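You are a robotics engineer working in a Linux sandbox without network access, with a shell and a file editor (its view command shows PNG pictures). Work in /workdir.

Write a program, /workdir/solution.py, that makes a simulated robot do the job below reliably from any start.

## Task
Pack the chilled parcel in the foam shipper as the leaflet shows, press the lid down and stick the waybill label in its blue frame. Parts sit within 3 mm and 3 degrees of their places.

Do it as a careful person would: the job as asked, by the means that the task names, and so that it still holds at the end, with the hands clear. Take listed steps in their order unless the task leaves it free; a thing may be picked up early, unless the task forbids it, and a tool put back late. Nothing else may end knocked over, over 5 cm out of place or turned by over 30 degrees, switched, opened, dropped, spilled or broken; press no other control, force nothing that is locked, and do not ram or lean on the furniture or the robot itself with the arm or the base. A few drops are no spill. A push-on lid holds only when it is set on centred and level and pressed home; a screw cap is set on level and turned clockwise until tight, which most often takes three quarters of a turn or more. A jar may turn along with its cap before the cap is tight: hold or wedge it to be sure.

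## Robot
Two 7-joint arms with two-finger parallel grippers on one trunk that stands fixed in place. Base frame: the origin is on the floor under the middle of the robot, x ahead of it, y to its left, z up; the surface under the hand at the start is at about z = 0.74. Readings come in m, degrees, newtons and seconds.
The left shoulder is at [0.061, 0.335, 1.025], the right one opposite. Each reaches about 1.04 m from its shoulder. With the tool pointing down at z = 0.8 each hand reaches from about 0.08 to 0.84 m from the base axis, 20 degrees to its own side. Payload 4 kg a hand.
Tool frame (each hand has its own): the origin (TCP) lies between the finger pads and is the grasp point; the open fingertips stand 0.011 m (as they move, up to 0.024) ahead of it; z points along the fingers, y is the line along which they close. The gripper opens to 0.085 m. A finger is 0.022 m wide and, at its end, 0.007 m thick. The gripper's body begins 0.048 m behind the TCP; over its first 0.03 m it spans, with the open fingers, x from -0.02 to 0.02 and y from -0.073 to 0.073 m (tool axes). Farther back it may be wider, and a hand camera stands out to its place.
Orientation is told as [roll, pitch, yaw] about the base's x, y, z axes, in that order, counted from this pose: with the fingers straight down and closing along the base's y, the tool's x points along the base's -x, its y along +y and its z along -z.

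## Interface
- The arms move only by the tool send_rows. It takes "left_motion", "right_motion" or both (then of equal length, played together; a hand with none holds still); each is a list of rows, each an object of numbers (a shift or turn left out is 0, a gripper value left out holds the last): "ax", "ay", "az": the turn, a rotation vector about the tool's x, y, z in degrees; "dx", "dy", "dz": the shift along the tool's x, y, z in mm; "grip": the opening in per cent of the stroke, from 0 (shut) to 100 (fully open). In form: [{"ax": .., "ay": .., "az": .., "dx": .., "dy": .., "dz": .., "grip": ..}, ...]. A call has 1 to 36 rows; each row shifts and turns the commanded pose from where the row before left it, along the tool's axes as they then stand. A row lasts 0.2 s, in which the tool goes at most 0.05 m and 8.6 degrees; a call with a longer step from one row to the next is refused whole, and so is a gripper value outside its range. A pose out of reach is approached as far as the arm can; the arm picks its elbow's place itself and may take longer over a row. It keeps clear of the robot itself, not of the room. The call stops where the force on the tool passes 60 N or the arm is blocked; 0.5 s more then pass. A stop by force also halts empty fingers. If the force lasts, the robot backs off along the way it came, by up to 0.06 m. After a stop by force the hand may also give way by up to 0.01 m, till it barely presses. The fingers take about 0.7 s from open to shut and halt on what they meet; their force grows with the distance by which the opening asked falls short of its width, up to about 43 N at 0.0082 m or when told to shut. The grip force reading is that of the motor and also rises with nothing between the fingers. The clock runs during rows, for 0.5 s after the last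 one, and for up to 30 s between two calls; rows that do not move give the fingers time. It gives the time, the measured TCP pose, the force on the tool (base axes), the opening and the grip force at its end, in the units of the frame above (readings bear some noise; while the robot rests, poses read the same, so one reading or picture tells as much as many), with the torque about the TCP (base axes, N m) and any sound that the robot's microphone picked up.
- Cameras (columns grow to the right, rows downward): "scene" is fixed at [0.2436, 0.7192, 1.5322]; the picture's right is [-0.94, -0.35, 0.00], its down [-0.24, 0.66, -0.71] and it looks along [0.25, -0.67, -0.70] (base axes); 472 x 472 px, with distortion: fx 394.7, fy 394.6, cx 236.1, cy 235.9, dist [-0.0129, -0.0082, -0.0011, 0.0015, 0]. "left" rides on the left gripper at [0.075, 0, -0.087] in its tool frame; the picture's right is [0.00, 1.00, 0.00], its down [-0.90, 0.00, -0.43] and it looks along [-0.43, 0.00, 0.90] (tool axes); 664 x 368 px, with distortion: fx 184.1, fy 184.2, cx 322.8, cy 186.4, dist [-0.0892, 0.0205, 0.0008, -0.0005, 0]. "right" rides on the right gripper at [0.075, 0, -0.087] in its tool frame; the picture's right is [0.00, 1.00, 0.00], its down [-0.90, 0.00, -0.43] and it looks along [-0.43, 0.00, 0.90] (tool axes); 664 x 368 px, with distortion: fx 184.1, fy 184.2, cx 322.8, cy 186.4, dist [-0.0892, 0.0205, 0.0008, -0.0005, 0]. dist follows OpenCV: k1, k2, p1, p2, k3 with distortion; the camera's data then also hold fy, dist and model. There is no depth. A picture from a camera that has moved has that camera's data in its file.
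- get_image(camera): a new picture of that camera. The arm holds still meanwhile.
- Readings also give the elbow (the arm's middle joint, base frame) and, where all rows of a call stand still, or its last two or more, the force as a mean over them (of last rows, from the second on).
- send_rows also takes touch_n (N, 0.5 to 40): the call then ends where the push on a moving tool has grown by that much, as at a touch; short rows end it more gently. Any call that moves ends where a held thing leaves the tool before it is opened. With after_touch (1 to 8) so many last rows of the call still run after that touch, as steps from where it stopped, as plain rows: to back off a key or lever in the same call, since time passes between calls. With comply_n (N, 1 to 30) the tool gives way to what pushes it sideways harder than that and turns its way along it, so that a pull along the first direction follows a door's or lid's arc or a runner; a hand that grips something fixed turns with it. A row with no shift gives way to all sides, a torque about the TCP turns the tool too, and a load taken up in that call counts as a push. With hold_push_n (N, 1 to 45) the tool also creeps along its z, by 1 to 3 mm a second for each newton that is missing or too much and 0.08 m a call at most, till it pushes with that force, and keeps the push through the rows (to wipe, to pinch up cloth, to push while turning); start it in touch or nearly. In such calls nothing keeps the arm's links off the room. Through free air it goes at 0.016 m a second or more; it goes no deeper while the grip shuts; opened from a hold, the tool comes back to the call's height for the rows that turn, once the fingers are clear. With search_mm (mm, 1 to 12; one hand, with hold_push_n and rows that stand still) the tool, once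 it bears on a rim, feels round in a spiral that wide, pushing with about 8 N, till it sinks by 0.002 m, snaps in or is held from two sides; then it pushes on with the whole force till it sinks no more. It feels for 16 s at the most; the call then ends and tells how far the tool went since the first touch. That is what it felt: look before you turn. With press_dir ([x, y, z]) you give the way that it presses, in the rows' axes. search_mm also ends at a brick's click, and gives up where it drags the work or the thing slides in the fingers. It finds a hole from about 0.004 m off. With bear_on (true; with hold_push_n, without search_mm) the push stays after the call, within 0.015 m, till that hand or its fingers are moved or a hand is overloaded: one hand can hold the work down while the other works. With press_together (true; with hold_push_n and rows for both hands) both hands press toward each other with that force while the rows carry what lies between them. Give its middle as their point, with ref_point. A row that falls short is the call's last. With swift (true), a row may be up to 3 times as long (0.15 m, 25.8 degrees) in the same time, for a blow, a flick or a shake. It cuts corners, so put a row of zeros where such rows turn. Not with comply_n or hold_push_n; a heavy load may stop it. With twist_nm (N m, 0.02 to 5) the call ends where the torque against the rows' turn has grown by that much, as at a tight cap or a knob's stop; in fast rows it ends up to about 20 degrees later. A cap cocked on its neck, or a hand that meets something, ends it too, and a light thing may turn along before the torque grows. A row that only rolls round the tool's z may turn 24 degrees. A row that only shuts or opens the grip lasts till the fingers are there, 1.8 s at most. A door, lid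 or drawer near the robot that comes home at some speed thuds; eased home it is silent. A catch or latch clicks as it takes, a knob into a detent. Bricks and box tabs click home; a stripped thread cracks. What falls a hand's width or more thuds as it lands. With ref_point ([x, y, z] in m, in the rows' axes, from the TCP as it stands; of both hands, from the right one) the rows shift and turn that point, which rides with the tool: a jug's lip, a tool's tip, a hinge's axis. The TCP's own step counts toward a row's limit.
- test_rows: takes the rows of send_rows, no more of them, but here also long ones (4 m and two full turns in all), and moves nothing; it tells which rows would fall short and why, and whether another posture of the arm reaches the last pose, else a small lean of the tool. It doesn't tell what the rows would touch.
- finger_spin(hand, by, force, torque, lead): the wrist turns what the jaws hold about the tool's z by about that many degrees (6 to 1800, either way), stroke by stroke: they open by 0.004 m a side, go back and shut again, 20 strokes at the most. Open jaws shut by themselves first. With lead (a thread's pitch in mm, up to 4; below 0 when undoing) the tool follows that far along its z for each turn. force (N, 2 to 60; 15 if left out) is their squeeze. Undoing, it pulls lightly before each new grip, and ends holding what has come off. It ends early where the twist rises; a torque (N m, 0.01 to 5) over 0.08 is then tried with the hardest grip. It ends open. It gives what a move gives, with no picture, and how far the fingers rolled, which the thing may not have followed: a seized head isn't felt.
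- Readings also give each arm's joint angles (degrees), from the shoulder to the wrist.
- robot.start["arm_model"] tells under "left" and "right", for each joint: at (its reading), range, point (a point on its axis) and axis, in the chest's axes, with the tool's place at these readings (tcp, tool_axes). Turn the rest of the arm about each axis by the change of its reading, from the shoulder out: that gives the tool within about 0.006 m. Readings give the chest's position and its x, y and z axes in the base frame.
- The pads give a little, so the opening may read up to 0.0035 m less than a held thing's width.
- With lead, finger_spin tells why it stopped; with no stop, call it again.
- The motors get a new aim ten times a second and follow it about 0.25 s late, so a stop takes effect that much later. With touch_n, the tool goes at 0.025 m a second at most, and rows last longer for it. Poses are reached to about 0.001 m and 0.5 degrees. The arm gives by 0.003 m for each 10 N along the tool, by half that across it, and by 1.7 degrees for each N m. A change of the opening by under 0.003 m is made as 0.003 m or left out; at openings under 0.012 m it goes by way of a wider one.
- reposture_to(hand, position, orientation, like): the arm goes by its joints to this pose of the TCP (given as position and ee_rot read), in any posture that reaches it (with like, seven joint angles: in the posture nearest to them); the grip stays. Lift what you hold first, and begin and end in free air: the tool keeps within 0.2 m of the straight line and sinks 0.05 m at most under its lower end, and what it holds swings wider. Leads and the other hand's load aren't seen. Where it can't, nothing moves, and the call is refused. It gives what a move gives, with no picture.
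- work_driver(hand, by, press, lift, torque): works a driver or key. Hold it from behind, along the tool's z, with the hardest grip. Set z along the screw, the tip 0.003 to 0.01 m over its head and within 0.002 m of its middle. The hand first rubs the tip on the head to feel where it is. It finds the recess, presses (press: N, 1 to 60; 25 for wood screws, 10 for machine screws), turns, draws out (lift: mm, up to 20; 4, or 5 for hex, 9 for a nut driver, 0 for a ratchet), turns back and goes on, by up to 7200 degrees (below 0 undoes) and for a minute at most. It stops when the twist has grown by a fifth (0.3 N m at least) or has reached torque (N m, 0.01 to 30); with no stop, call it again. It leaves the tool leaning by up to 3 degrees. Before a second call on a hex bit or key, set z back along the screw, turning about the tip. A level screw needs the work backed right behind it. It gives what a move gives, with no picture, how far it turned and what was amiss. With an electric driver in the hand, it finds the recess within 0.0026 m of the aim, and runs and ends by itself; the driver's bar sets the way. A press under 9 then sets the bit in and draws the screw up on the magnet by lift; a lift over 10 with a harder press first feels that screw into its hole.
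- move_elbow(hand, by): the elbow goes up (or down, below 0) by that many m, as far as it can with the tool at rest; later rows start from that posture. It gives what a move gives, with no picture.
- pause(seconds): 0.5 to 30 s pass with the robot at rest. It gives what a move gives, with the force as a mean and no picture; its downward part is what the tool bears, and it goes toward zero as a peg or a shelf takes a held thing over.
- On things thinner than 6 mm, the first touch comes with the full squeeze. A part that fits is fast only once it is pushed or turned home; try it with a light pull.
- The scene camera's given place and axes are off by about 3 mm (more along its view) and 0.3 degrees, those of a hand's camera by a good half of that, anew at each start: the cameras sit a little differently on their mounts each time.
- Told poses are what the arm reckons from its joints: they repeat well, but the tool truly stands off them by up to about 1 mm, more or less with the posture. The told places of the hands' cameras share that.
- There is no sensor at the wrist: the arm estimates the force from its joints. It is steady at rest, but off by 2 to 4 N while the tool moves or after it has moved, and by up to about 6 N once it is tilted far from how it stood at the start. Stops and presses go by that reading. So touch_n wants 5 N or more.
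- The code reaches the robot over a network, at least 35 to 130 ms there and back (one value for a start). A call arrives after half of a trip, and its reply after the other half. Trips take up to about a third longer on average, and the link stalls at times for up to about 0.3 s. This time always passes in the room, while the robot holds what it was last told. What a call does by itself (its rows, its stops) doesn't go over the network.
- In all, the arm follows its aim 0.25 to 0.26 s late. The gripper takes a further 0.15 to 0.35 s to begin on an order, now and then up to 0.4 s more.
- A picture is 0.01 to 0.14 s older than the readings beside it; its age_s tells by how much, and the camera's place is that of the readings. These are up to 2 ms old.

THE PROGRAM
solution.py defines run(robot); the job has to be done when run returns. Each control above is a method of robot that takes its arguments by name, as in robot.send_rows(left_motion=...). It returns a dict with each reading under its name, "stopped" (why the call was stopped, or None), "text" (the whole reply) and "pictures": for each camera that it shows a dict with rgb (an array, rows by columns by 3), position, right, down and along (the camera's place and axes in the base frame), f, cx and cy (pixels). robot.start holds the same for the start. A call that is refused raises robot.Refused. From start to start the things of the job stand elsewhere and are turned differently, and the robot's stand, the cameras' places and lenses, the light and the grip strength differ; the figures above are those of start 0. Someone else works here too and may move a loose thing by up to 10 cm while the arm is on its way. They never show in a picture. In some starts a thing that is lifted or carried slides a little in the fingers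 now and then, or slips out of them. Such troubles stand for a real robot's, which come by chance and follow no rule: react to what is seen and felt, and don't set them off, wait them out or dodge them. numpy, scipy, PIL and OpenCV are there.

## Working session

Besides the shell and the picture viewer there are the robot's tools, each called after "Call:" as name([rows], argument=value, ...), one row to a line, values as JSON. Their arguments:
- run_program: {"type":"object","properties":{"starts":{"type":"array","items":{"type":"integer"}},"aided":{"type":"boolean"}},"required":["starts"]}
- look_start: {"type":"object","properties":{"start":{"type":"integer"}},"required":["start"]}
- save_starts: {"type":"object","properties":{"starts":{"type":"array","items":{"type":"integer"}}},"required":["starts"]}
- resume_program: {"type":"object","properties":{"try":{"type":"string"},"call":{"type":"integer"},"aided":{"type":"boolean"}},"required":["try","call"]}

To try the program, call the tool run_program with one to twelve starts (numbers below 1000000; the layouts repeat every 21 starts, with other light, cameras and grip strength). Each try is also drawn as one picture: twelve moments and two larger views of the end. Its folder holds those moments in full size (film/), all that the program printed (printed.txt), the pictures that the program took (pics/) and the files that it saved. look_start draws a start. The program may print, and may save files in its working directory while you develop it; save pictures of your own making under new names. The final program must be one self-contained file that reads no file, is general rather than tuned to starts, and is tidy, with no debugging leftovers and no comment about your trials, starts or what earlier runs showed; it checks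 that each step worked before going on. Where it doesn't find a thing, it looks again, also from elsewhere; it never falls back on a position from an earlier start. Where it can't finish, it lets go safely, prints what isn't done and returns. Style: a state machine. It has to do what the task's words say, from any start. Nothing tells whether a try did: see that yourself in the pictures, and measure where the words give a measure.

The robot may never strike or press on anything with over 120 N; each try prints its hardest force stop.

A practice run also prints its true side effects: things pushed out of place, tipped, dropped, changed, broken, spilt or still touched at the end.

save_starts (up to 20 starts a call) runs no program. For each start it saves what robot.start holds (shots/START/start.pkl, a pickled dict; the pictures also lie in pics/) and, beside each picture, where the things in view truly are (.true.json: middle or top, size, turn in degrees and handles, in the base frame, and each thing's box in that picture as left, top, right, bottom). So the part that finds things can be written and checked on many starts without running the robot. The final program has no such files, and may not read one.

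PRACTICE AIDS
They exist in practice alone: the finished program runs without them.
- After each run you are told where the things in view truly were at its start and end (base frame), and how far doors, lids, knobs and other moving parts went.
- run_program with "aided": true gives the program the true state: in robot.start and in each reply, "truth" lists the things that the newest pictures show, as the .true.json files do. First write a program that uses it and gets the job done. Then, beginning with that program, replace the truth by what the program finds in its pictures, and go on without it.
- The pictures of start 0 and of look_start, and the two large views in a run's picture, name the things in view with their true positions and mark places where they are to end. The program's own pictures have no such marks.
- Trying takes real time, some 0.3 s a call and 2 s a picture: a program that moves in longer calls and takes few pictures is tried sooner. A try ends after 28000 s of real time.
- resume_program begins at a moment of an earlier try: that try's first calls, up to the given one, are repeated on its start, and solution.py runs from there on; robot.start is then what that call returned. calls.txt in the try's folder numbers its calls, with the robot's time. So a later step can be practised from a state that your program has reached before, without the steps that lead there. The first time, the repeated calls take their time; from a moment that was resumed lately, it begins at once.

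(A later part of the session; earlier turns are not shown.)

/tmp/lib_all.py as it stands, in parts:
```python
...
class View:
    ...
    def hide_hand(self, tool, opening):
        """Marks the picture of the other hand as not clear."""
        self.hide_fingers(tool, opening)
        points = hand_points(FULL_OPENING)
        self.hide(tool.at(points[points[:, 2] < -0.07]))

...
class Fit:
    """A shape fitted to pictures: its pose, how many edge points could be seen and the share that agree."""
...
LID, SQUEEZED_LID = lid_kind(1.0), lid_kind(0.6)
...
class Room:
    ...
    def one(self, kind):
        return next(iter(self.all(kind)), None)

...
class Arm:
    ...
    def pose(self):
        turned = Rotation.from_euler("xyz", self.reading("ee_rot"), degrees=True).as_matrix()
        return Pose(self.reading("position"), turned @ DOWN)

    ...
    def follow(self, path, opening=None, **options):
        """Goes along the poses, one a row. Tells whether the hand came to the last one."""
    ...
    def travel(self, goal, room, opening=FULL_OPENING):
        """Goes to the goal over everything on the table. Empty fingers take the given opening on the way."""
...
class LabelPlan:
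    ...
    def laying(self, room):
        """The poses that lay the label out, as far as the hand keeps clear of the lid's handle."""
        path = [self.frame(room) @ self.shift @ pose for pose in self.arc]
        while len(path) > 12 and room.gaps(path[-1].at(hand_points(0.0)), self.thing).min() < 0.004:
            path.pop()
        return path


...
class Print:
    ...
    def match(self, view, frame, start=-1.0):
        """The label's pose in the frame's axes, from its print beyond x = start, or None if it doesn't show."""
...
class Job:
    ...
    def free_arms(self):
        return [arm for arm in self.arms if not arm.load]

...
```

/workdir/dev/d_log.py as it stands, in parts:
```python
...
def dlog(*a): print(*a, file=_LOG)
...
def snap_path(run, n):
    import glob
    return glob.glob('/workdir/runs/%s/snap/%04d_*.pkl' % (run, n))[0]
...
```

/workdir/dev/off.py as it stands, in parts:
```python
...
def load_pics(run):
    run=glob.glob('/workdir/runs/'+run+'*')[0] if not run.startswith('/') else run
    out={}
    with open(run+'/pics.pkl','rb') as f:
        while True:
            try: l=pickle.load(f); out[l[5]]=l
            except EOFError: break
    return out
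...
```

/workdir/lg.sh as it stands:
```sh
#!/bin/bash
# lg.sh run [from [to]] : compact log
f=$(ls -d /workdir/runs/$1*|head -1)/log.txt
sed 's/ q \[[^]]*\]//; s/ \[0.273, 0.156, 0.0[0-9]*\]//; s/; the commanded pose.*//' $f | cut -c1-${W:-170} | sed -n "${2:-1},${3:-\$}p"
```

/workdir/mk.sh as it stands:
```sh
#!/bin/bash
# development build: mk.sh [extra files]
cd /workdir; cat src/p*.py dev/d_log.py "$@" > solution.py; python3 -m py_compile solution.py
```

View /workdir/runs/032_start27/film.png

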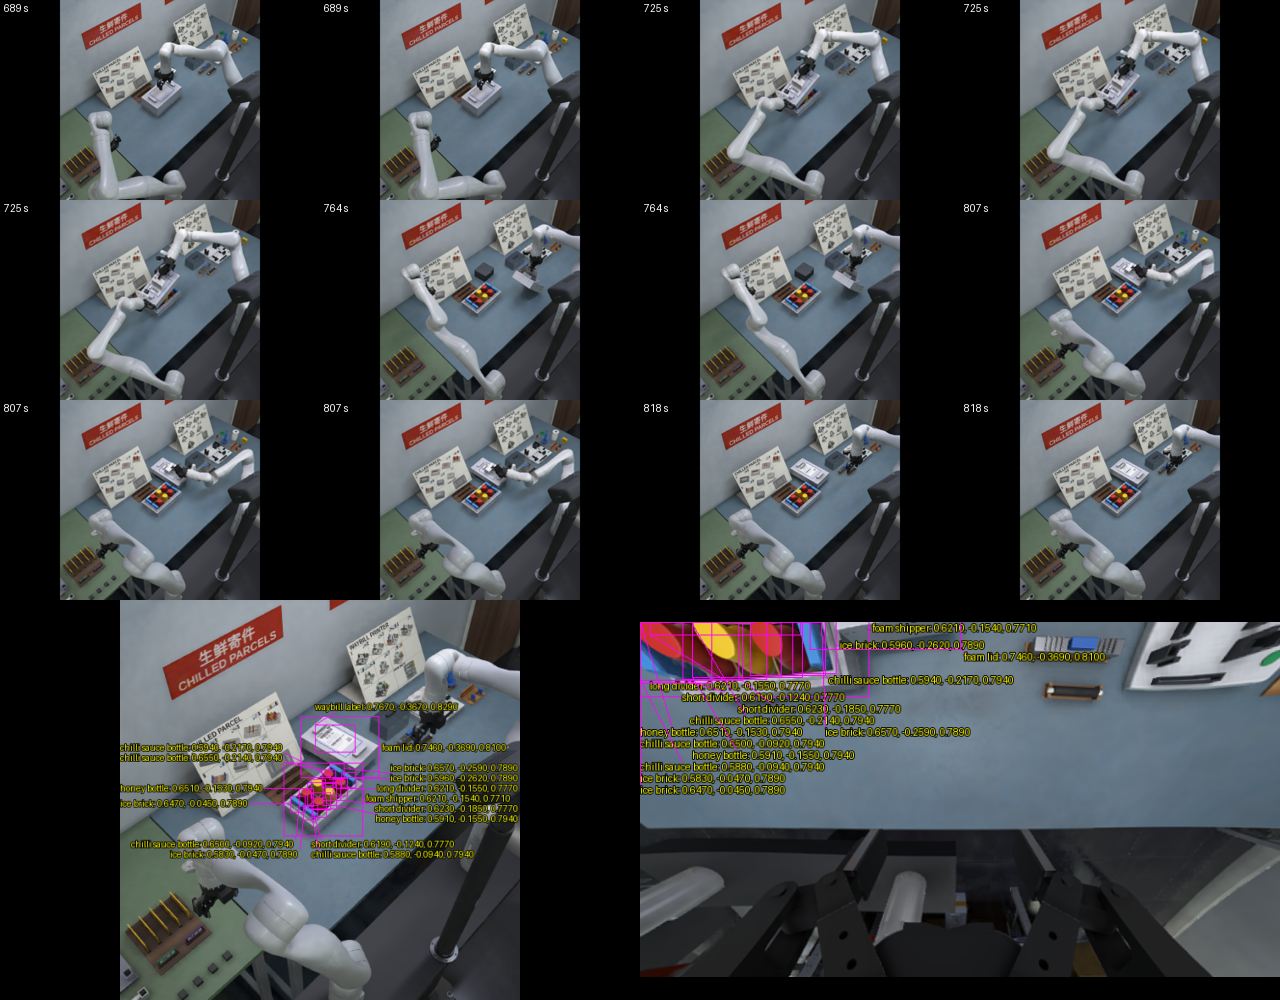

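```bash
cd /workdir && cat dev/show.py; cd dev; python3 show.py ../v/a.png 2 1.0 032:549,552,556,564; cd ..; for r in 025_start27 025_start33 025_start35 025_start40; do echo $r; W=170 ./lg.sh $r | awk '/== lay_label/{f=1} /== press_label/{f=0} f' | grep -v "fit\[" | head -24; done
```

```text
# show.py out cols scale run:n,n,n [run:n ...]  (overlay of true poses if OV=1)
from off import *
ims=[]; sc=float(sys.argv[3])
for a in sys.argv[4:]:
    run,ns=a.split(':'); P=load_pics(run)
    for n in map(int,ns.split(',')):
        v,l,S=runview(run,n,P)
        if not os.environ.get('MASK'): v.clear[:]=1
        im=overlay(v,[],1); im=cv2.resize(im,None,fx=sc,fy=sc,interpolation=cv2.INTER_CUBIC)
        cv2.putText(im,'%s #%d %s %s'%(run,n,l[0],l[1]),(3,12),0,0.45,(0,255,255)); ims.append(im)
c=int(sys.argv[2]); H=max(i.shape[0] for i in ims);W=max(i.shape[1] for i in ims)
ims=[cv2.copyMakeBorder(i,0,H-i.shape[0],0,W-i.shape[1],0) for i in ims]
while len(ims)%c: ims.append(np.zeros_like(ims[0]))
cv2.imwrite('/workdir/v/'+sys.argv[1]+'.png',np.vstack([np.hstack(ims[i:i+c]) for i in range(0,len(ims),c)]))
025_start27
== lay_label #548 t706.5 
  #550 t710.1 send_ r n15 [0.6199, -0.1423, 1.0241] F [-0.8, -0.6, 0.3] w 0.0003 37.6 
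  #552 t714.2 send_ l n16 [0.5972, 0.0089, 0.909] F [-0.4, -2.6, 1.8] w 0.0851 0.0 
  #553 pic left | label-lid [56.1, 0.2, 139.0] yaw -1.0 tilt 55 z [0.919, 1.02] lid tilt 0
  #554 t718.6 send_ r n19 [0.6231, -0.2116, 0.8821] F [0.0, 0.3, 1.0] w 0.0003 37.4 
  #555 pic left | label-lid [7.0, 0.6, 33.0] yaw -1.0 tilt 0 z [0.85, 0.878] lid tilt 0
label 0.9827685952186584 [2.6 0.6 0. ] -0.8
  #556 pic right | label-lid [7.0, 0.6, 33.0] yaw -1.0 tilt 0 z [0.85, 0.878] lid tilt 0
own 0.9490771293640137 [0.6 0.4 0. ] -1.0
  #557 t722.9 send_ r n17 [0.6196, -0.1425, 0.9998] F [-0.9, 0.5, -0.6] w 0.0003 37.0 
  #558 t727.0 send_ r n18 [0.6244, -0.214, 0.8822] F [-0.9, 0.3, 3.4] w 0.0003 37.2 
  #559 pic left | label-lid [5.0, 0.7, 33.0] yaw 1.0 tilt 0 z [0.85, 0.878] lid tilt 0
label 0.9796626567840576 [0.4 1.4 0. ] 0.5
  #560 pic right | label-lid [5.0, 0.7, 33.0] yaw 1.0 tilt 0 z [0.85, 0.878] lid tilt 0
own 0.9492565393447876 [-1.4  0.6  0. ] 0.2
  #561 t731.3 send_ r n17 [0.6197, -0.1438, 0.9998] F [-0.6, -2.3, 0.8] w 0.0003 37.4 
  #562 t735.4 send_ r n18 [0.6256, -0.2137, 0.8823] F [-0.2, 0.6, 3.3] w 0.0003 36.8 
  #563 pic left | label-lid [4.9, -1.3, 33.0] yaw 0.0 tilt 0 z [0.85, 0.878] lid tilt 0
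label 0.9805752038955688 [ 0.4 -0.6  0. ] 0.2
  #564 pic right | label-lid [4.9, -1.3, 33.0] yaw 0.0 tilt 0 z [0.85, 0.878] lid tilt 0
own 0.9484758973121643 [-1.2 -1.4  0. ] 0.0
== release_label #564 t735.4 
  #565 t736.9 send_ r n1 [0.6256, -0.2142, 0.8809] F [0.2, 1.0, -0.3] w 0.012 0.1 
  #566 t739.3 send_ r n9 [0.6272, -0.2448, 0.9069] F [-0.5, 1.0, -2.0] w 0.012 0.1 
025_start33
== lay_label #323 t504.3 
  #325 t506.7 send_ r n8 [0.5148, 0.0215, 1.0244] F [-2.2, -1.3, 1.6] w 0.0004 20.9 
  #327 t511.7 send_ l n21 [0.6039, 0.1284, 0.909] F [0.3, -0.1, 0.1] w 0.0852 0.1 
  #328 pic left | label-lid [57.5, -0.4, 139.0] yaw 1.0 tilt 55 z [0.919, 1.021] lid tilt 0
  #329 t516.4 send_ r n19 [0.4475, 0.0355, 0.882] F [1.2, -0.7, 1.2] w 0.0004 21.9 
  #330 pic left | label-lid [8.5, -1.2, 33.0] yaw 1.0 tilt 0 z [0.85, 0.878] lid tilt 0
label 0.9808261394500732 [ 3.6 -0.6  0. ] 0.0
  #331 pic right | label-lid [8.2, -0.2, 33.0] yaw 1.0 tilt 0 z [0.85, 0.878] lid tilt 0
own 0.9551874399185181 [ 2.4 -0.4  0. ] 0.2
  #332 t520.9 send_ r n17 [0.5158, 0.0213, 1.0] F [-2.4, -1.9, -1.6] w 0.0004 20.5 
  #333 t525.2 send_ r n18 [0.4452, 0.0363, 0.8856] F [2.5, -4.3, 6.6] w 0.0008 21.9 
  #334 pic left | label-lid [8.2, -0.2, 31.0] yaw 0.0 tilt 2 z [0.851, 0.881] lid tilt 2
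label 0.9684748649597168 [ 2.6 -1.6  0. ] -0.2
  #335 pic right | label-lid [8.2, -0.2, 31.0] yaw 0.0 tilt 2 z [0.851, 0.881] lid tilt 2
own 0.9216639995574951 [ 4.6 -1.6  0. ] 0.0
  #336 t529.7 send_ r n17 [0.5117, 0.0238, 0.9955] F [-0.6, -1.2, -0.9] w 0.0004 21.5 
  #337 t533.9 send_ r n18 [0.4417, 0.0401, 0.8873] F [-2.8, -2.0, 12.6] w 0.0004 21.3 
  #338 pic left | label-lid [10.4, -0.7, 29.0] yaw 0.0 tilt 6 z [0.844, 0.883] lid tilt 8
label 0.9480210542678833 [-2.6  3.6  0. ] 0.2
  #339 pic right | label-lid [10.2, 0.2, 29.0] yaw 0.0 tilt 7 z [0.844, 0.882] lid tilt 8
own 0.7447057962417603 [-12.6   5.1   0. ] 0.2
  #340 t538.4 send_ r n17 [0.5091, 0.0261, 0.9958] F [-1.4, -1.3, 0.6] w 0.0004 21.3 
  #341 t542.6 send_ r n18 [0.4422, 0.0366, 0.8843] F [-0.9, -1.6, 4.5] w 0.0004 21.2 
  #342 pic left | label-lid [5.3, -0.9, 31.0] yaw 0.0 tilt 2 z [0.849, 0.879] lid tilt 2
025_start35
== lay_label #423 t560.6 
  #425 t564.4 send_ r n16 [0.504, -0.0921, 1.0249] F [-0.4, -1.9, -0.7] w 0.0004 26.8 
  #427 t568.3 send_ l n16 [0.4815, 0.0589, 0.9084] F [0.2, -0.7, 0.2] w 0.0847 0.0 
  #428 pic left | label-lid [57.0, 1.1, 138.0] yaw 0.0 tilt 55 z [0.919, 1.02] lid tilt 0
  #429 t572.7 send_ r n19 [0.5025, -0.1631, 0.8829] F [-0.1, -0.9, 5.0] w 0.0004 27.2 
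  #430 pic left | label-lid [8.0, 0.2, 33.0] yaw 0.0 tilt 0 z [0.85, 0.878] lid tilt 0
label 0.981225311756134 [3.2 0.6 0. ] 0.5
  #431 pic right | label-lid [8.0, 0.1, 33.0] yaw 0.0 tilt 0 z [0.85, 0.878] lid tilt 0
own 0.9606587886810303 [3.6 1.4 0. ] -0.5
  #432 t576.9 send_ r n17 [0.5042, -0.092, 1.0] F [0.4, 0.8, -1.9] w 0.0004 27.0 
  #433 t581.0 send_ r n18 [0.5017, -0.1664, 0.8828] F [-0.8, -0.4, 4.4] w 0.0004 27.3 
  #434 pic left | label-lid [5.0, 2.1, 33.0] yaw 0.0 tilt 0 z [0.85, 0.878] lid tilt 0
label 0.9811802506446838 [0.2 1.4 0. ] -0.2
  #435 pic right | label-lid [5.0, 2.1, 33.0] yaw 0.0 tilt 0 z [0.85, 0.878] lid tilt 0
own 0.9593963623046875 [0.8 1.6 0. ] -1.0
  #436 t585.2 send_ r n17 [0.5042, -0.0959, 0.9999] F [-1.6, -1.6, -1.9] w 0.0004 26.9 
  #437 t589.4 send_ r n18 [0.5045, -0.1665, 0.8828] F [-2.0, 1.0, 5.4] w 0.0004 26.9 
  #438 pic left | label-lid [5.0, 1.1, 33.0] yaw 0.0 tilt 2 z [0.85, 0.878] lid tilt 0
label 0.9748214483261108 [-0.4 -0.4  0. ] 0.5
  #439 pic right | label-lid [5.0, 1.1, 33.0] yaw 0.0 tilt 2 z [0.85, 0.878] lid tilt 0
own 0.9304648637771606 [2.6 1.6 0. ] -1.0
== release_label #439 t589.4 
  #440 t590.7 send_ r n1 [0.5044, -0.1675, 0.8818] F [-1.7, -1.5, 0.5] w 0.0118 0.0 
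  #441 t593.1 send_ r n9 [0.5038, -0.1982, 0.908] F [-1.1, -0.3, -1.5] w 0.0122 0.1 
025_start40
== lay_label #373 t519.3 
  #375 t524.6 send_ r n19 [0.6289, -0.0076, 1.0128] F [-0.7, -0.8, -0.7] w 0.0003 21.9 
  #377 t527.8 send_ l n13 [0.5628, 0.1249, 0.9049] F [-0.8, -1.4, -0.8] w 0.0848 0.0 
  #378 pic left | label-lid [50.1, 0.9, 115.4] yaw 0.0 tilt 60 z [0.898, 1.007] lid tilt 0
  #379 t532.3 send_ r n19 [0.6298, -0.0708, 0.8835] F [1.1, 3.3, 2.7] w 0.0 20.5 
  #380 pic left | label-lid [11.6, 1.7, 32.2] yaw 0.0 tilt 2 z [0.85, 0.88] lid tilt 0
label 0.8693024516105652 [ 5.2 -0.8  0. ] -0.5
  #381 pic right | label-lid [11.6, 1.7, 32.2] yaw 0.0 tilt 2 z [0.85, 0.88] lid tilt 0
own 0.8510631322860718 [19.   5.9  0. ] -0.5
  #382 t536.5 send_ r n17 [0.6288, -0.0111, 0.9824] F [0.4, -0.4, -0.9] w 0.0003 21.3 
  #383 t540.7 send_ r n18 [0.6292, -0.0686, 0.8868] F [-0.1, -0.4, 0.2] w 0.0003 21.7 
!! setback the label didn't come down
== recover #383 t540.7 
  #384 t542.0 send_ r n4 [0.6291, -0.0686, 0.9496] F [0.3, -0.2, -1.5] w 0.0003 21.8 
  #385 t544.0 send_ r n1 [0.6291, -0.0686, 0.9496] F [-0.3, -0.5, -0.8] w 0.0848 0.1 
  #386 pic scene | label-lid [15.5, 2.6, 51.1] yaw 0.0 tilt 46 z [0.863, 0.927] lid tilt 6
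== choose #386 t544.0 
== sight_label #386 t544.0 
  #388 t547.3 send_ l n13 [0.4187, 0.4499, 1.0199] F [0.5, 0.8, -2.6] w 0.0848 0.1 
  #390 t550.5 send_ r n13 [0.6434, -0.3112, 0.8758] F [0.9, -0.4, 0.9] w 0.0848 0.0 
  #391 pic right | label-lid [0.1, 6.8, 18.0] yaw 0.0 tilt 0 z [0.796, 0.797] lid tilt 0
== sight_label #391 t550.5 
  #393 t554.2 send_ r n14 [0.6606, -0.2165, 0.8759] F [2.2, 0.6, -0.7] w 0.0848 0.0 
  #394 pic right | label-lid [0.1, 6.8, 18.0] yaw 0.0 tilt 0 z [0.796, 0.797] lid tilt 0
```

View /workdir/v/a.png

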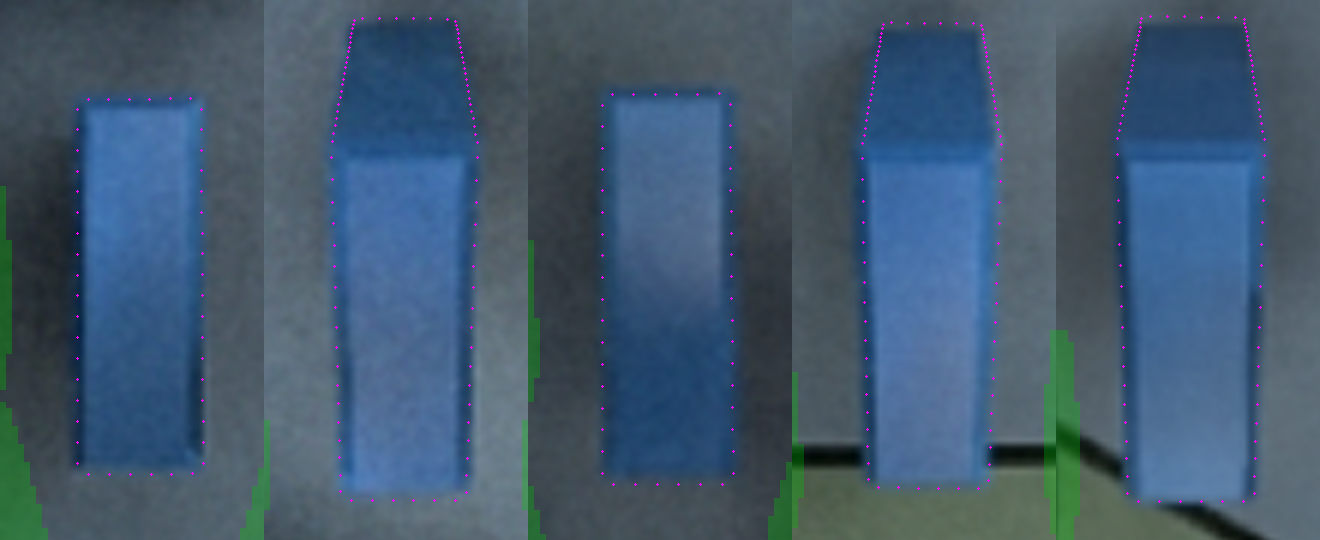

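```bash
cd /workdir/dev; python3 show.py a 2 1.0 032:549,552,556,564 025_start40:380 025_start27:555; cd ..; diff <(sed -n '/^class LabelPlan/,/^def label_plan/p' src_v1/p65_label.py) <(sed -n '/^class LabelPlan/,/^def label_plan/p' src/p65_label.py); for r in 019 020 021 022 023 024; do echo "--- $r"; cat runs/${r}_*/log.txt | grep -E "label-lid|^label|^own|==" | cut -c1-120 | head -24; done
```

```text
4,5c4,5
<     def __init__(self, arm, flip, slope, swing, end, lay_slope):
<         self.arm, self.end = arm, Pose.flat(0, 0, LID_TOP, end)
---
>     def __init__(self, arm, thing, flip, slope, swing, end, lay_slope):
>         self.arm, self.thing, self.end = arm, thing, Pose.flat(0, 0, LID_TOP, end)
10c10,18
<         self.laying = [label_hold(x, height, lay_slope, flip, swing) for x, height in [(arc[0][0], 0.135)] + arc]
---
>         self.arc = [label_hold(x, height, lay_slope, flip, swing) for x, height in [(arc[0][0], 0.135)] + arc]
>         self.shift, self.release, self.tries = Pose(), 0.012, 0
> 
>     def pick(self):
>         return self.thing.pose @ self.pinch
> 
>     def outline(self):
>         """Where the label's far end may hang, in tool axes."""
>         return (tip_ahead(0) + LABEL_FREE) * np.array([UP, -self.arc[0].R[2]])
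13a22,28
> 
>     def laying(self, room):
>         """The poses that lay the label out, as far as the hand keeps clear of the lid's handle."""
>         path = [self.frame(room) @ self.shift @ pose for pose in self.arc]
>         while len(path) > 12 and room.gaps(path[-1].at(hand_points(0.0)), self.thing).min() < 0.004:
>             path.pop()
>         return path
--- 019
== choose #257 t451.7 
== approach #257 t451.7 lid left pitch 0 lean 0 depth 17 cost 0
== end t563.0
--- 020
== choose #257 t451.7 
== approach #257 t451.7 lid left pitch 0 lean 0 depth 17 cost 0
== end t571.8
--- 021
== choose #257 t451.7 
== approach #257 t451.7 lid left pitch 0 lean 0 depth 17 cost 0
== end t567.7
--- 022
== choose #257 t451.7 
== approach #257 t451.7 lid left pitch 0 lean 0 depth 17 cost 0
== take #260 t455.8 
== carry #265 t463.2 
== set_lid #268 t465.5 
== let_go #271 t470.4 
== inspect_lid #274 t474.4 
== choose #276 t476.2 
== press_lid #276 t476.2 
== recover #284 t490.1 
  #287 pic scene | label-lid [234.0, -317.0, -16.0] yaw -4.0 tilt 0 z [0.815, 0.816] lid tilt 0
== choose #287 t493.1 
== press_lid #287 t493.1 
== recover #295 t507.1 
  #298 pic scene | label-lid [233.0, -317.0, -16.0] yaw -4.0 tilt 0 z [0.815, 0.816] lid tilt 0
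== choose #298 t510.1 
== press_lid #298 t510.1 
== recover #306 t524.2 
  #309 pic scene | label-lid [231.0, -317.0, -16.0] yaw -4.0 tilt 0 z [0.815, 0.816] lid tilt 0
== choose #309 t527.0 
== press_lid #309 t527.0 
== recover #317 t540.5 
  #320 pic scene | label-lid [230.0, -316.0, -16.0] yaw -4.0 tilt 0 z [0.815, 0.816] lid tilt 0
== choose #320 t543.5 
--- 023
== choose #257 t451.7 
== approach #257 t451.7 lid left pitch 0 lean 0 depth 17 cost 0
== take #260 t455.8 
== carry #268 t466.7 
== set_lid #271 t469.2 
== let_go #274 t474.1 
== inspect_lid #277 t478.0 
== choose #279 t479.8 
== press_lid #279 t479.8 
== inspect_lid #290 t499.9 
  #292 pic left | label-lid [234.0, -317.0, -16.0] yaw -4.0 tilt 0 z [0.815, 0.816] lid tilt 0
== choose #292 t501.1 
== sight_label #292 t501.1 
  #297 pic right | label-lid [234.0, -317.0, -16.0] yaw -4.0 tilt 0 z [0.815, 0.816] lid tilt 0
== pinch_label #297 t506.5 
== lay_label #303 t521.4 
  #308 pic left | label-lid [53.1, 0.4, 140.0] yaw 0.0 tilt 55 z [0.92, 1.021] lid tilt 0
  #310 pic left | label-lid [4.0, -0.3, 33.0] yaw 0.0 tilt 0 z [0.85, 0.878] lid tilt 0
label 0.9832459092140198 [-1.2 -0.4  0. ] 0.5
  #311 pic right | label-lid [4.0, -0.3, 33.0] yaw 0.0 tilt 0 z [0.85, 0.878] lid tilt 0
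own 0.9645764827728271 [2.6 0.6 0. ] 0.0
  #313 pic left | label-lid [4.1, 0.7, 33.0] yaw 0.0 tilt 0 z [0.85, 0.878] lid tilt 0
label 0.9842923879623413 [-1.2  0.2  0. ] 0.0
  #314 pic right | label-lid [4.1, 0.7, 33.0] yaw 0.0 tilt 0 z [0.85, 0.878] lid tilt 0
--- 024
== choose #257 t451.7 
== approach #257 t451.7 lid left pitch 0 lean 0 depth 17 cost 0
== take #260 t455.8 
== carry #268 t466.8 
== set_lid #271 t469.1 
== let_go #275 t475.0 
== inspect_lid #278 t479.0 
== choose #280 t480.8 
== press_lid #280 t480.8 
== inspect_lid #291 t500.7 
  #293 pic left | label-lid [234.0, -317.0, -16.0] yaw -4.0 tilt 0 z [0.815, 0.816] lid tilt 0
== choose #293 t501.9 
== sight_label #293 t501.9 
  #299 pic right | label-lid [234.0, -317.0, -16.0] yaw -4.0 tilt 0 z [0.815, 0.816] lid tilt 0
== pinch_label #299 t508.1 
== lay_label #307 t525.3 
  #312 pic left | label-lid [54.3, 2.3, 139.0] yaw 0.0 tilt 55 z [0.919, 1.02] lid tilt 0
  #314 pic left | label-lid [4.1, 0.7, 33.0] yaw 0.0 tilt 0 z [0.85, 0.878] lid tilt 0
label 0.9853769540786743 [-0.4  0.4  0. ] -0.2
  #315 pic right | label-lid [4.1, 0.7, 33.0] yaw 0.0 tilt 0 z [0.85, 0.878] lid tilt 0
own 0.9636263847351074 [3.6 0.6 0. ] 0.0
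== release_label #315 t538.7 
  #319 pic left | label-lid [0.1, 1.0, 19.0] yaw 0.0 tilt 0 z [0.85, 0.85] lid tilt 0
label 0.9732511043548584 [-0.6 -0.   0. ] 0.2
```

View /workdir/v/a.png

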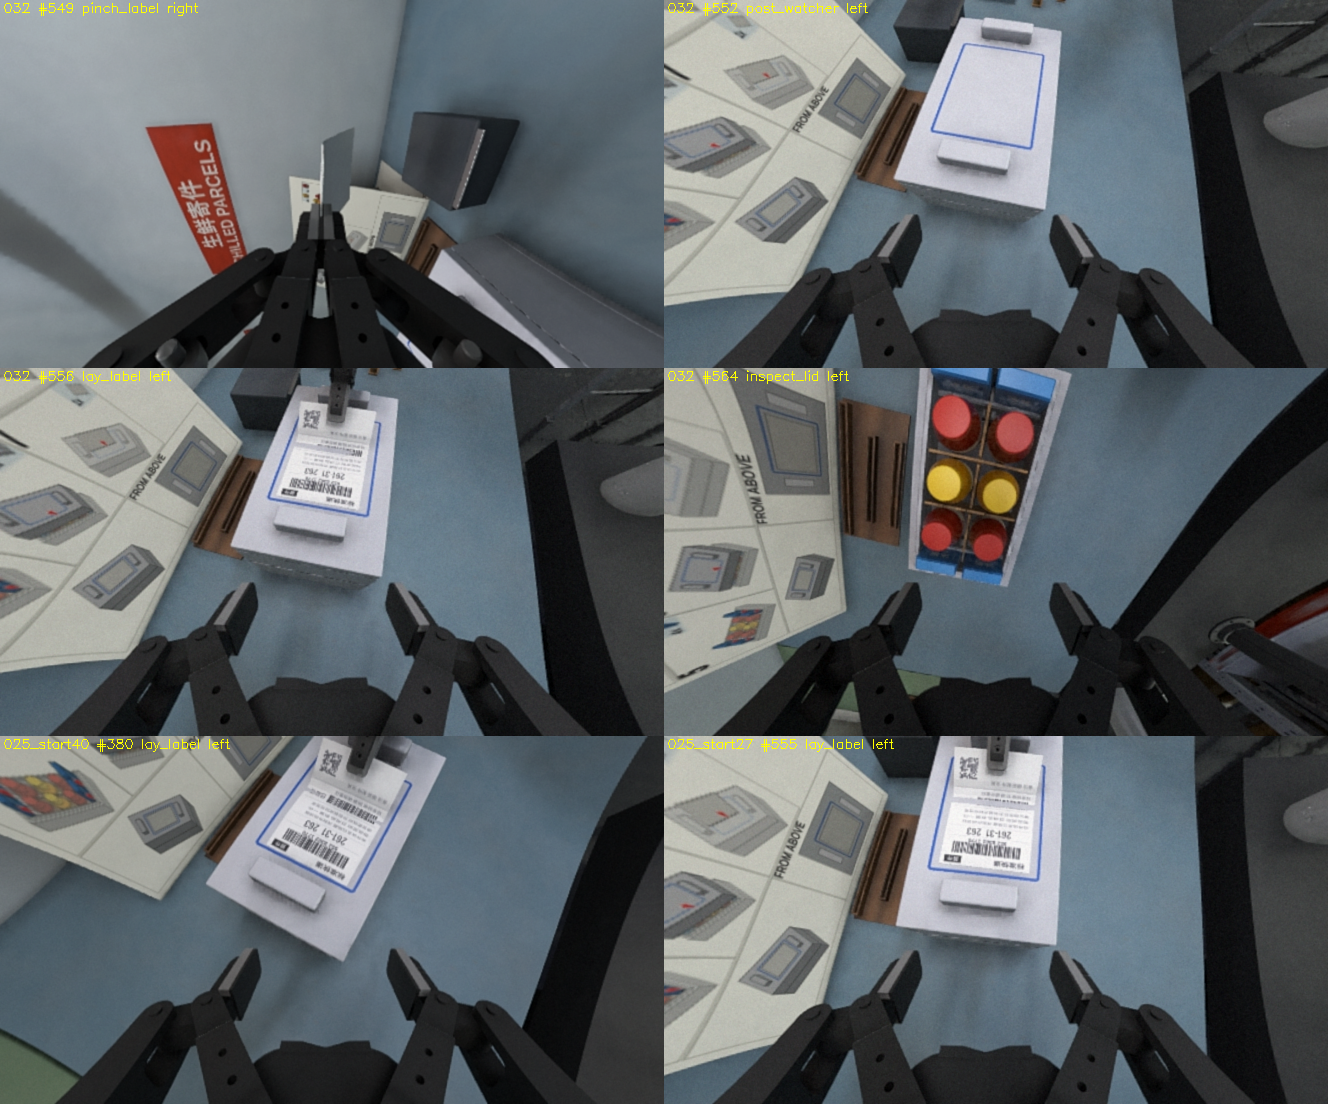

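```bash
cd /workdir && cat > dev/x19.py <<'EOF'
RESUME = (snap_path('032_start27', 552), 'lay_label')
def HOOK(job, spy):
    spy.state='x'
    plan, room = job.plan, job.room; arm=plan.arm; w=job.free_arms()[0]
    path=plan.laying(room); arm.travel(path[0], room)
    def look(tag):
        v=w.look(); v.hide_hand(arm.pose, arm.width)
        f=Fit(LID.shape, room.one(LID).pose, [v], reaches=(7,4,2,2))
        job.print.match(v, f.pose@plan.end, 0.012)
        T={t['name']:t for t in spy.truth}; dlog(tag, T['foam lid']['foot_top_z'])
        return T['foam lid']['foot_top_z'][1]>0.871
    look('start')
    for k in (4,7,9,11,13,14,15,16):
        arm.follow(path[1:k+1]); look('down %d'%k)
        arm.follow(path[k-1::-1])
        if look('up %d'%k): break
EOF
./mk.sh dev/x19.py
```

```text
(no output)
```

Call:
resume_program(try="032_start27", call=552, aided=true)

```text
start 27: the program ran to its end; ended at 750 s after 27 calls; force stops 0; side effects: cold lid is still touched; cold label is still touched; picture: runs/033_start27/film.png
truly, at the start (base frame, m): foam shipper middle [0.619, -0.153, 0.771], turned -87.0 degrees; long divider middle [0.813, -0.12, 0.767], turned -90.0 degrees; short divider middle [0.775, -0.12, 0.767], turned -90.0 degrees; short divider middle [0.737, -0.12, 0.767], turned -90.0 degrees; chilli sauce bottle middle [0.399, -0.287, 0.779], turned 169.0 degrees; honey bottle middle [0.464, -0.171, 0.779], turned -19.0 degrees; chilli sauce bottle middle [0.658, -0.412, 0.779], turned 99.0 degrees; chilli sauce bottle middle [0.543, -0.43, 0.779], turned -73.0 degrees; honey bottle middle [0.828, -0.491, 0.779], turned -152.0 degrees; chilli sauce bottle middle [0.361, -0.427, 0.779], turned -17.0 degrees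; ice brick middle [0.866, 0.241, 0.774], turned -117.0 degrees; ice brick middle [0.67, 0.292, 0.774], turned -37.0 degrees; ice brick middle [0.742, 0.261, 0.774], turned -73.0 degrees; ice brick middle [0.472, 0.24, 0.774], turned 10.0 degrees; foam lid middle [0.675, 0.131, 0.777], turned 0.0 degrees; waybill label middle [0.778, -0.365, 0.815], turned -84.0 degrees
truly, at the end (base frame, m): foam shipper middle [0.621, -0.153, 0.771], turned -87.0 degrees; short divider middle [0.623, -0.184, 0.777], turned -177.0 degrees; chilli sauce bottle middle [0.594, -0.216, 0.794], turned 103.0 degrees; honey bottle middle [0.592, -0.155, 0.794], turned -120.0 degrees; chilli sauce bottle middle [0.588, -0.094, 0.794], turned -12.0 degrees; ice brick middle [0.596, -0.261, 0.789], turned -87.0 degrees; foam lid middle [0.619, -0.13, 0.906], turned -87.0 degrees; waybill label middle [0.618, -0.097, 0.954], turned 3.0 degrees; leaflet middle [0.93, -0.048, 0.873], turned -91.0 degrees; label feeder middle [0.795, -0.363, 0.777], turned -84.0 degrees
```

```bash
cd /workdir && W=150 ./lg.sh 033 | grep -v "fit\["; cd dev; python3 - <<'EOF'
from off import *
P=load_pics('033'); ims=[]
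for n,l in P.items():
    im=np.asarray(l[2]['rgb'])[0:230,220:440,::-1]; ims.append(cv2.resize(im,None,fx=1.5,fy=1.5,interpolation=cv2.INTER_CUBIC))
while len(ims)%4: ims.append(0*ims[0])
cv2.imwrite('../v/a.png',np.vstack([np.hstack(ims[i:i+4]) for i in range(0,len(ims),4)]))
EOF
```

```text
  #554 t715.8 send_ r n17 [0.6204, -0.138, 1.0006] F [-0.5, -1.0, -0.5] w 0.0003 36.9 
  #555 pic left | label-lid [59.1, -0.1, 113.0] yaw 0.0 tilt 56 z [0.892, 0.996] lid tilt 0 | lid true-believed [0.1, -2.4, 0.0]
     match None
start [0.794, 0.868]
  #556 t717.6 send_ r n5 [0.6218, -0.1595, 0.9587] F [-0.7, 1.3, 1.2] w 0.0003 37.3 
  #557 pic left | label-lid [48.0, -0.5, 80.0] yaw 0.0 tilt 43 z [0.868, 0.954] lid tilt 0 | lid true-believed [0.1, -2.4, 0.0]
     match ([17.7, -9.4], -0.8)
down 4 [0.794, 0.868]
  #558 t719.3 send_ r n5 [0.6205, -0.138, 1.0007] F [-3.0, -1.5, 0.3] w 0.0003 37.4 
  #559 pic left | label-lid [56.0, -0.9, 112.0] yaw 0.0 tilt 60 z [0.889, 0.996] lid tilt 0 | lid true-believed [0.1, -2.4, 0.0]
     match None
up 4 [0.794, 0.868]
  #560 t721.6 send_ r n8 [0.6231, -0.1779, 0.9444] F [-1.7, 1.9, 0.6] w 0.0003 37.1 
  #561 pic left | label-lid [27.0, -1.4, 64.0] yaw 0.0 tilt 46 z [0.85, 0.94] lid tilt 0 | lid true-believed [0.1, -2.4, 0.0]
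     match ([5.7, -4.3], 1.2)
down 7 [0.794, 0.868]
  #562 t723.9 send_ r n8 [0.6204, -0.1388, 1.0014] F [-0.4, 0.4, 0.2] w 0.0003 37.1 
  #563 pic left | label-lid [55.0, -0.9, 112.0] yaw 0.0 tilt 60 z [0.89, 0.997] lid tilt 0 | lid true-believed [0.1, -2.4, 0.0]
     match None
up 7 [0.794, 0.868]
  #564 t726.6 send_ r n10 [0.6229, -0.1886, 0.9321] F [0.1, 0.7, 2.1] w 0.0003 36.6 
  #565 pic left | label-lid [21.0, -0.1, 58.0] yaw 0.0 tilt 38 z [0.85, 0.928] lid tilt 0 | lid true-believed [0.1, -2.4, 0.0]
     match ([4.4, -2.5], 0.8)
down 9 [0.794, 0.868]
  #566 t729.4 send_ r n10 [0.6208, -0.1384, 1.001] F [-1.0, -1.5, 0.2] w 0.0003 37.1 
  #567 pic left | label-lid [56.0, -0.9, 112.0] yaw 0.0 tilt 60 z [0.89, 0.996] lid tilt 0 | lid true-believed [0.1, -2.4, 0.0]
     match None
up 9 [0.794, 0.868]
  #568 t732.5 send_ r n12 [0.6236, -0.1971, 0.9196] F [0.0, 1.1, 1.5] w 0.0003 37.3 
  #569 pic left | label-lid [16.0, -0.8, 52.0] yaw 0.0 tilt 31 z [0.85, 0.915] lid tilt 0 | lid true-believed [0.1, -2.4, 0.0]
     match ([2.8, -2.4], 0.5)
down 11 [0.794, 0.868]
  #570 t735.6 send_ r n12 [0.6203, -0.1384, 1.0004] F [-1.0, -1.3, 0.1] w 0.0003 37.4 
  #571 pic left | label-lid [56.0, -0.9, 112.0] yaw 0.0 tilt 60 z [0.89, 0.996] lid tilt 0 | lid true-believed [0.1, -2.4, 0.0]
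     match None
up 11 [0.794, 0.868]
  #572 t739.1 send_ r n14 [0.6236, -0.2032, 0.9049] F [-0.2, 1.0, 0.1] w 0.0003 37.2 
  #573 pic left | label-lid [12.0, -0.6, 44.0] yaw 0.0 tilt 22 z [0.85, 0.901] lid tilt 0 | lid true-believed [0.1, -2.4, 0.0]
     match ([3.2, -0.6], -0.5)
down 13 [0.794, 0.868]
  #574 t742.7 send_ r n14 [0.6205, -0.1392, 1.0006] F [-1.5, -0.5, -0.7] w 0.0003 37.5 
  #575 pic left | label-lid [55.0, -0.9, 112.0] yaw 0.0 tilt 60 z [0.889, 0.996] lid tilt 0 | lid true-believed [0.1, -2.4, 0.0]
     match None
up 13 [0.794, 0.868]
  #576 t746.4 send_ r n15 [0.6243, -0.206, 0.8978] F [-0.9, 0.5, 1.4] w 0.0003 37.2 
  #577 pic left | label-lid [8.9, -1.5, 41.0] yaw 0.0 tilt 15 z [0.85, 0.894] lid tilt 0 | lid true-believed [0.1, -1.4, 0.0]
     match ([2.4, -1.4], 0.0)
down 14 [0.794, 0.868]
  #578 t750.2 send_ r n15 [0.6197, -0.1384, 1.0004] F [-1.1, -1.1, -0.1] w 0.0003 38.0 
  #579 pic left | label-lid [33.0, -0.7, 48.0] yaw 0.0 tilt 89 z [0.912, 0.996] lid tilt 11 | lid true-believed [-1.9, 21.6, 75.0]
     match None
up 14 [0.844, 0.968]
== end t750.2
```

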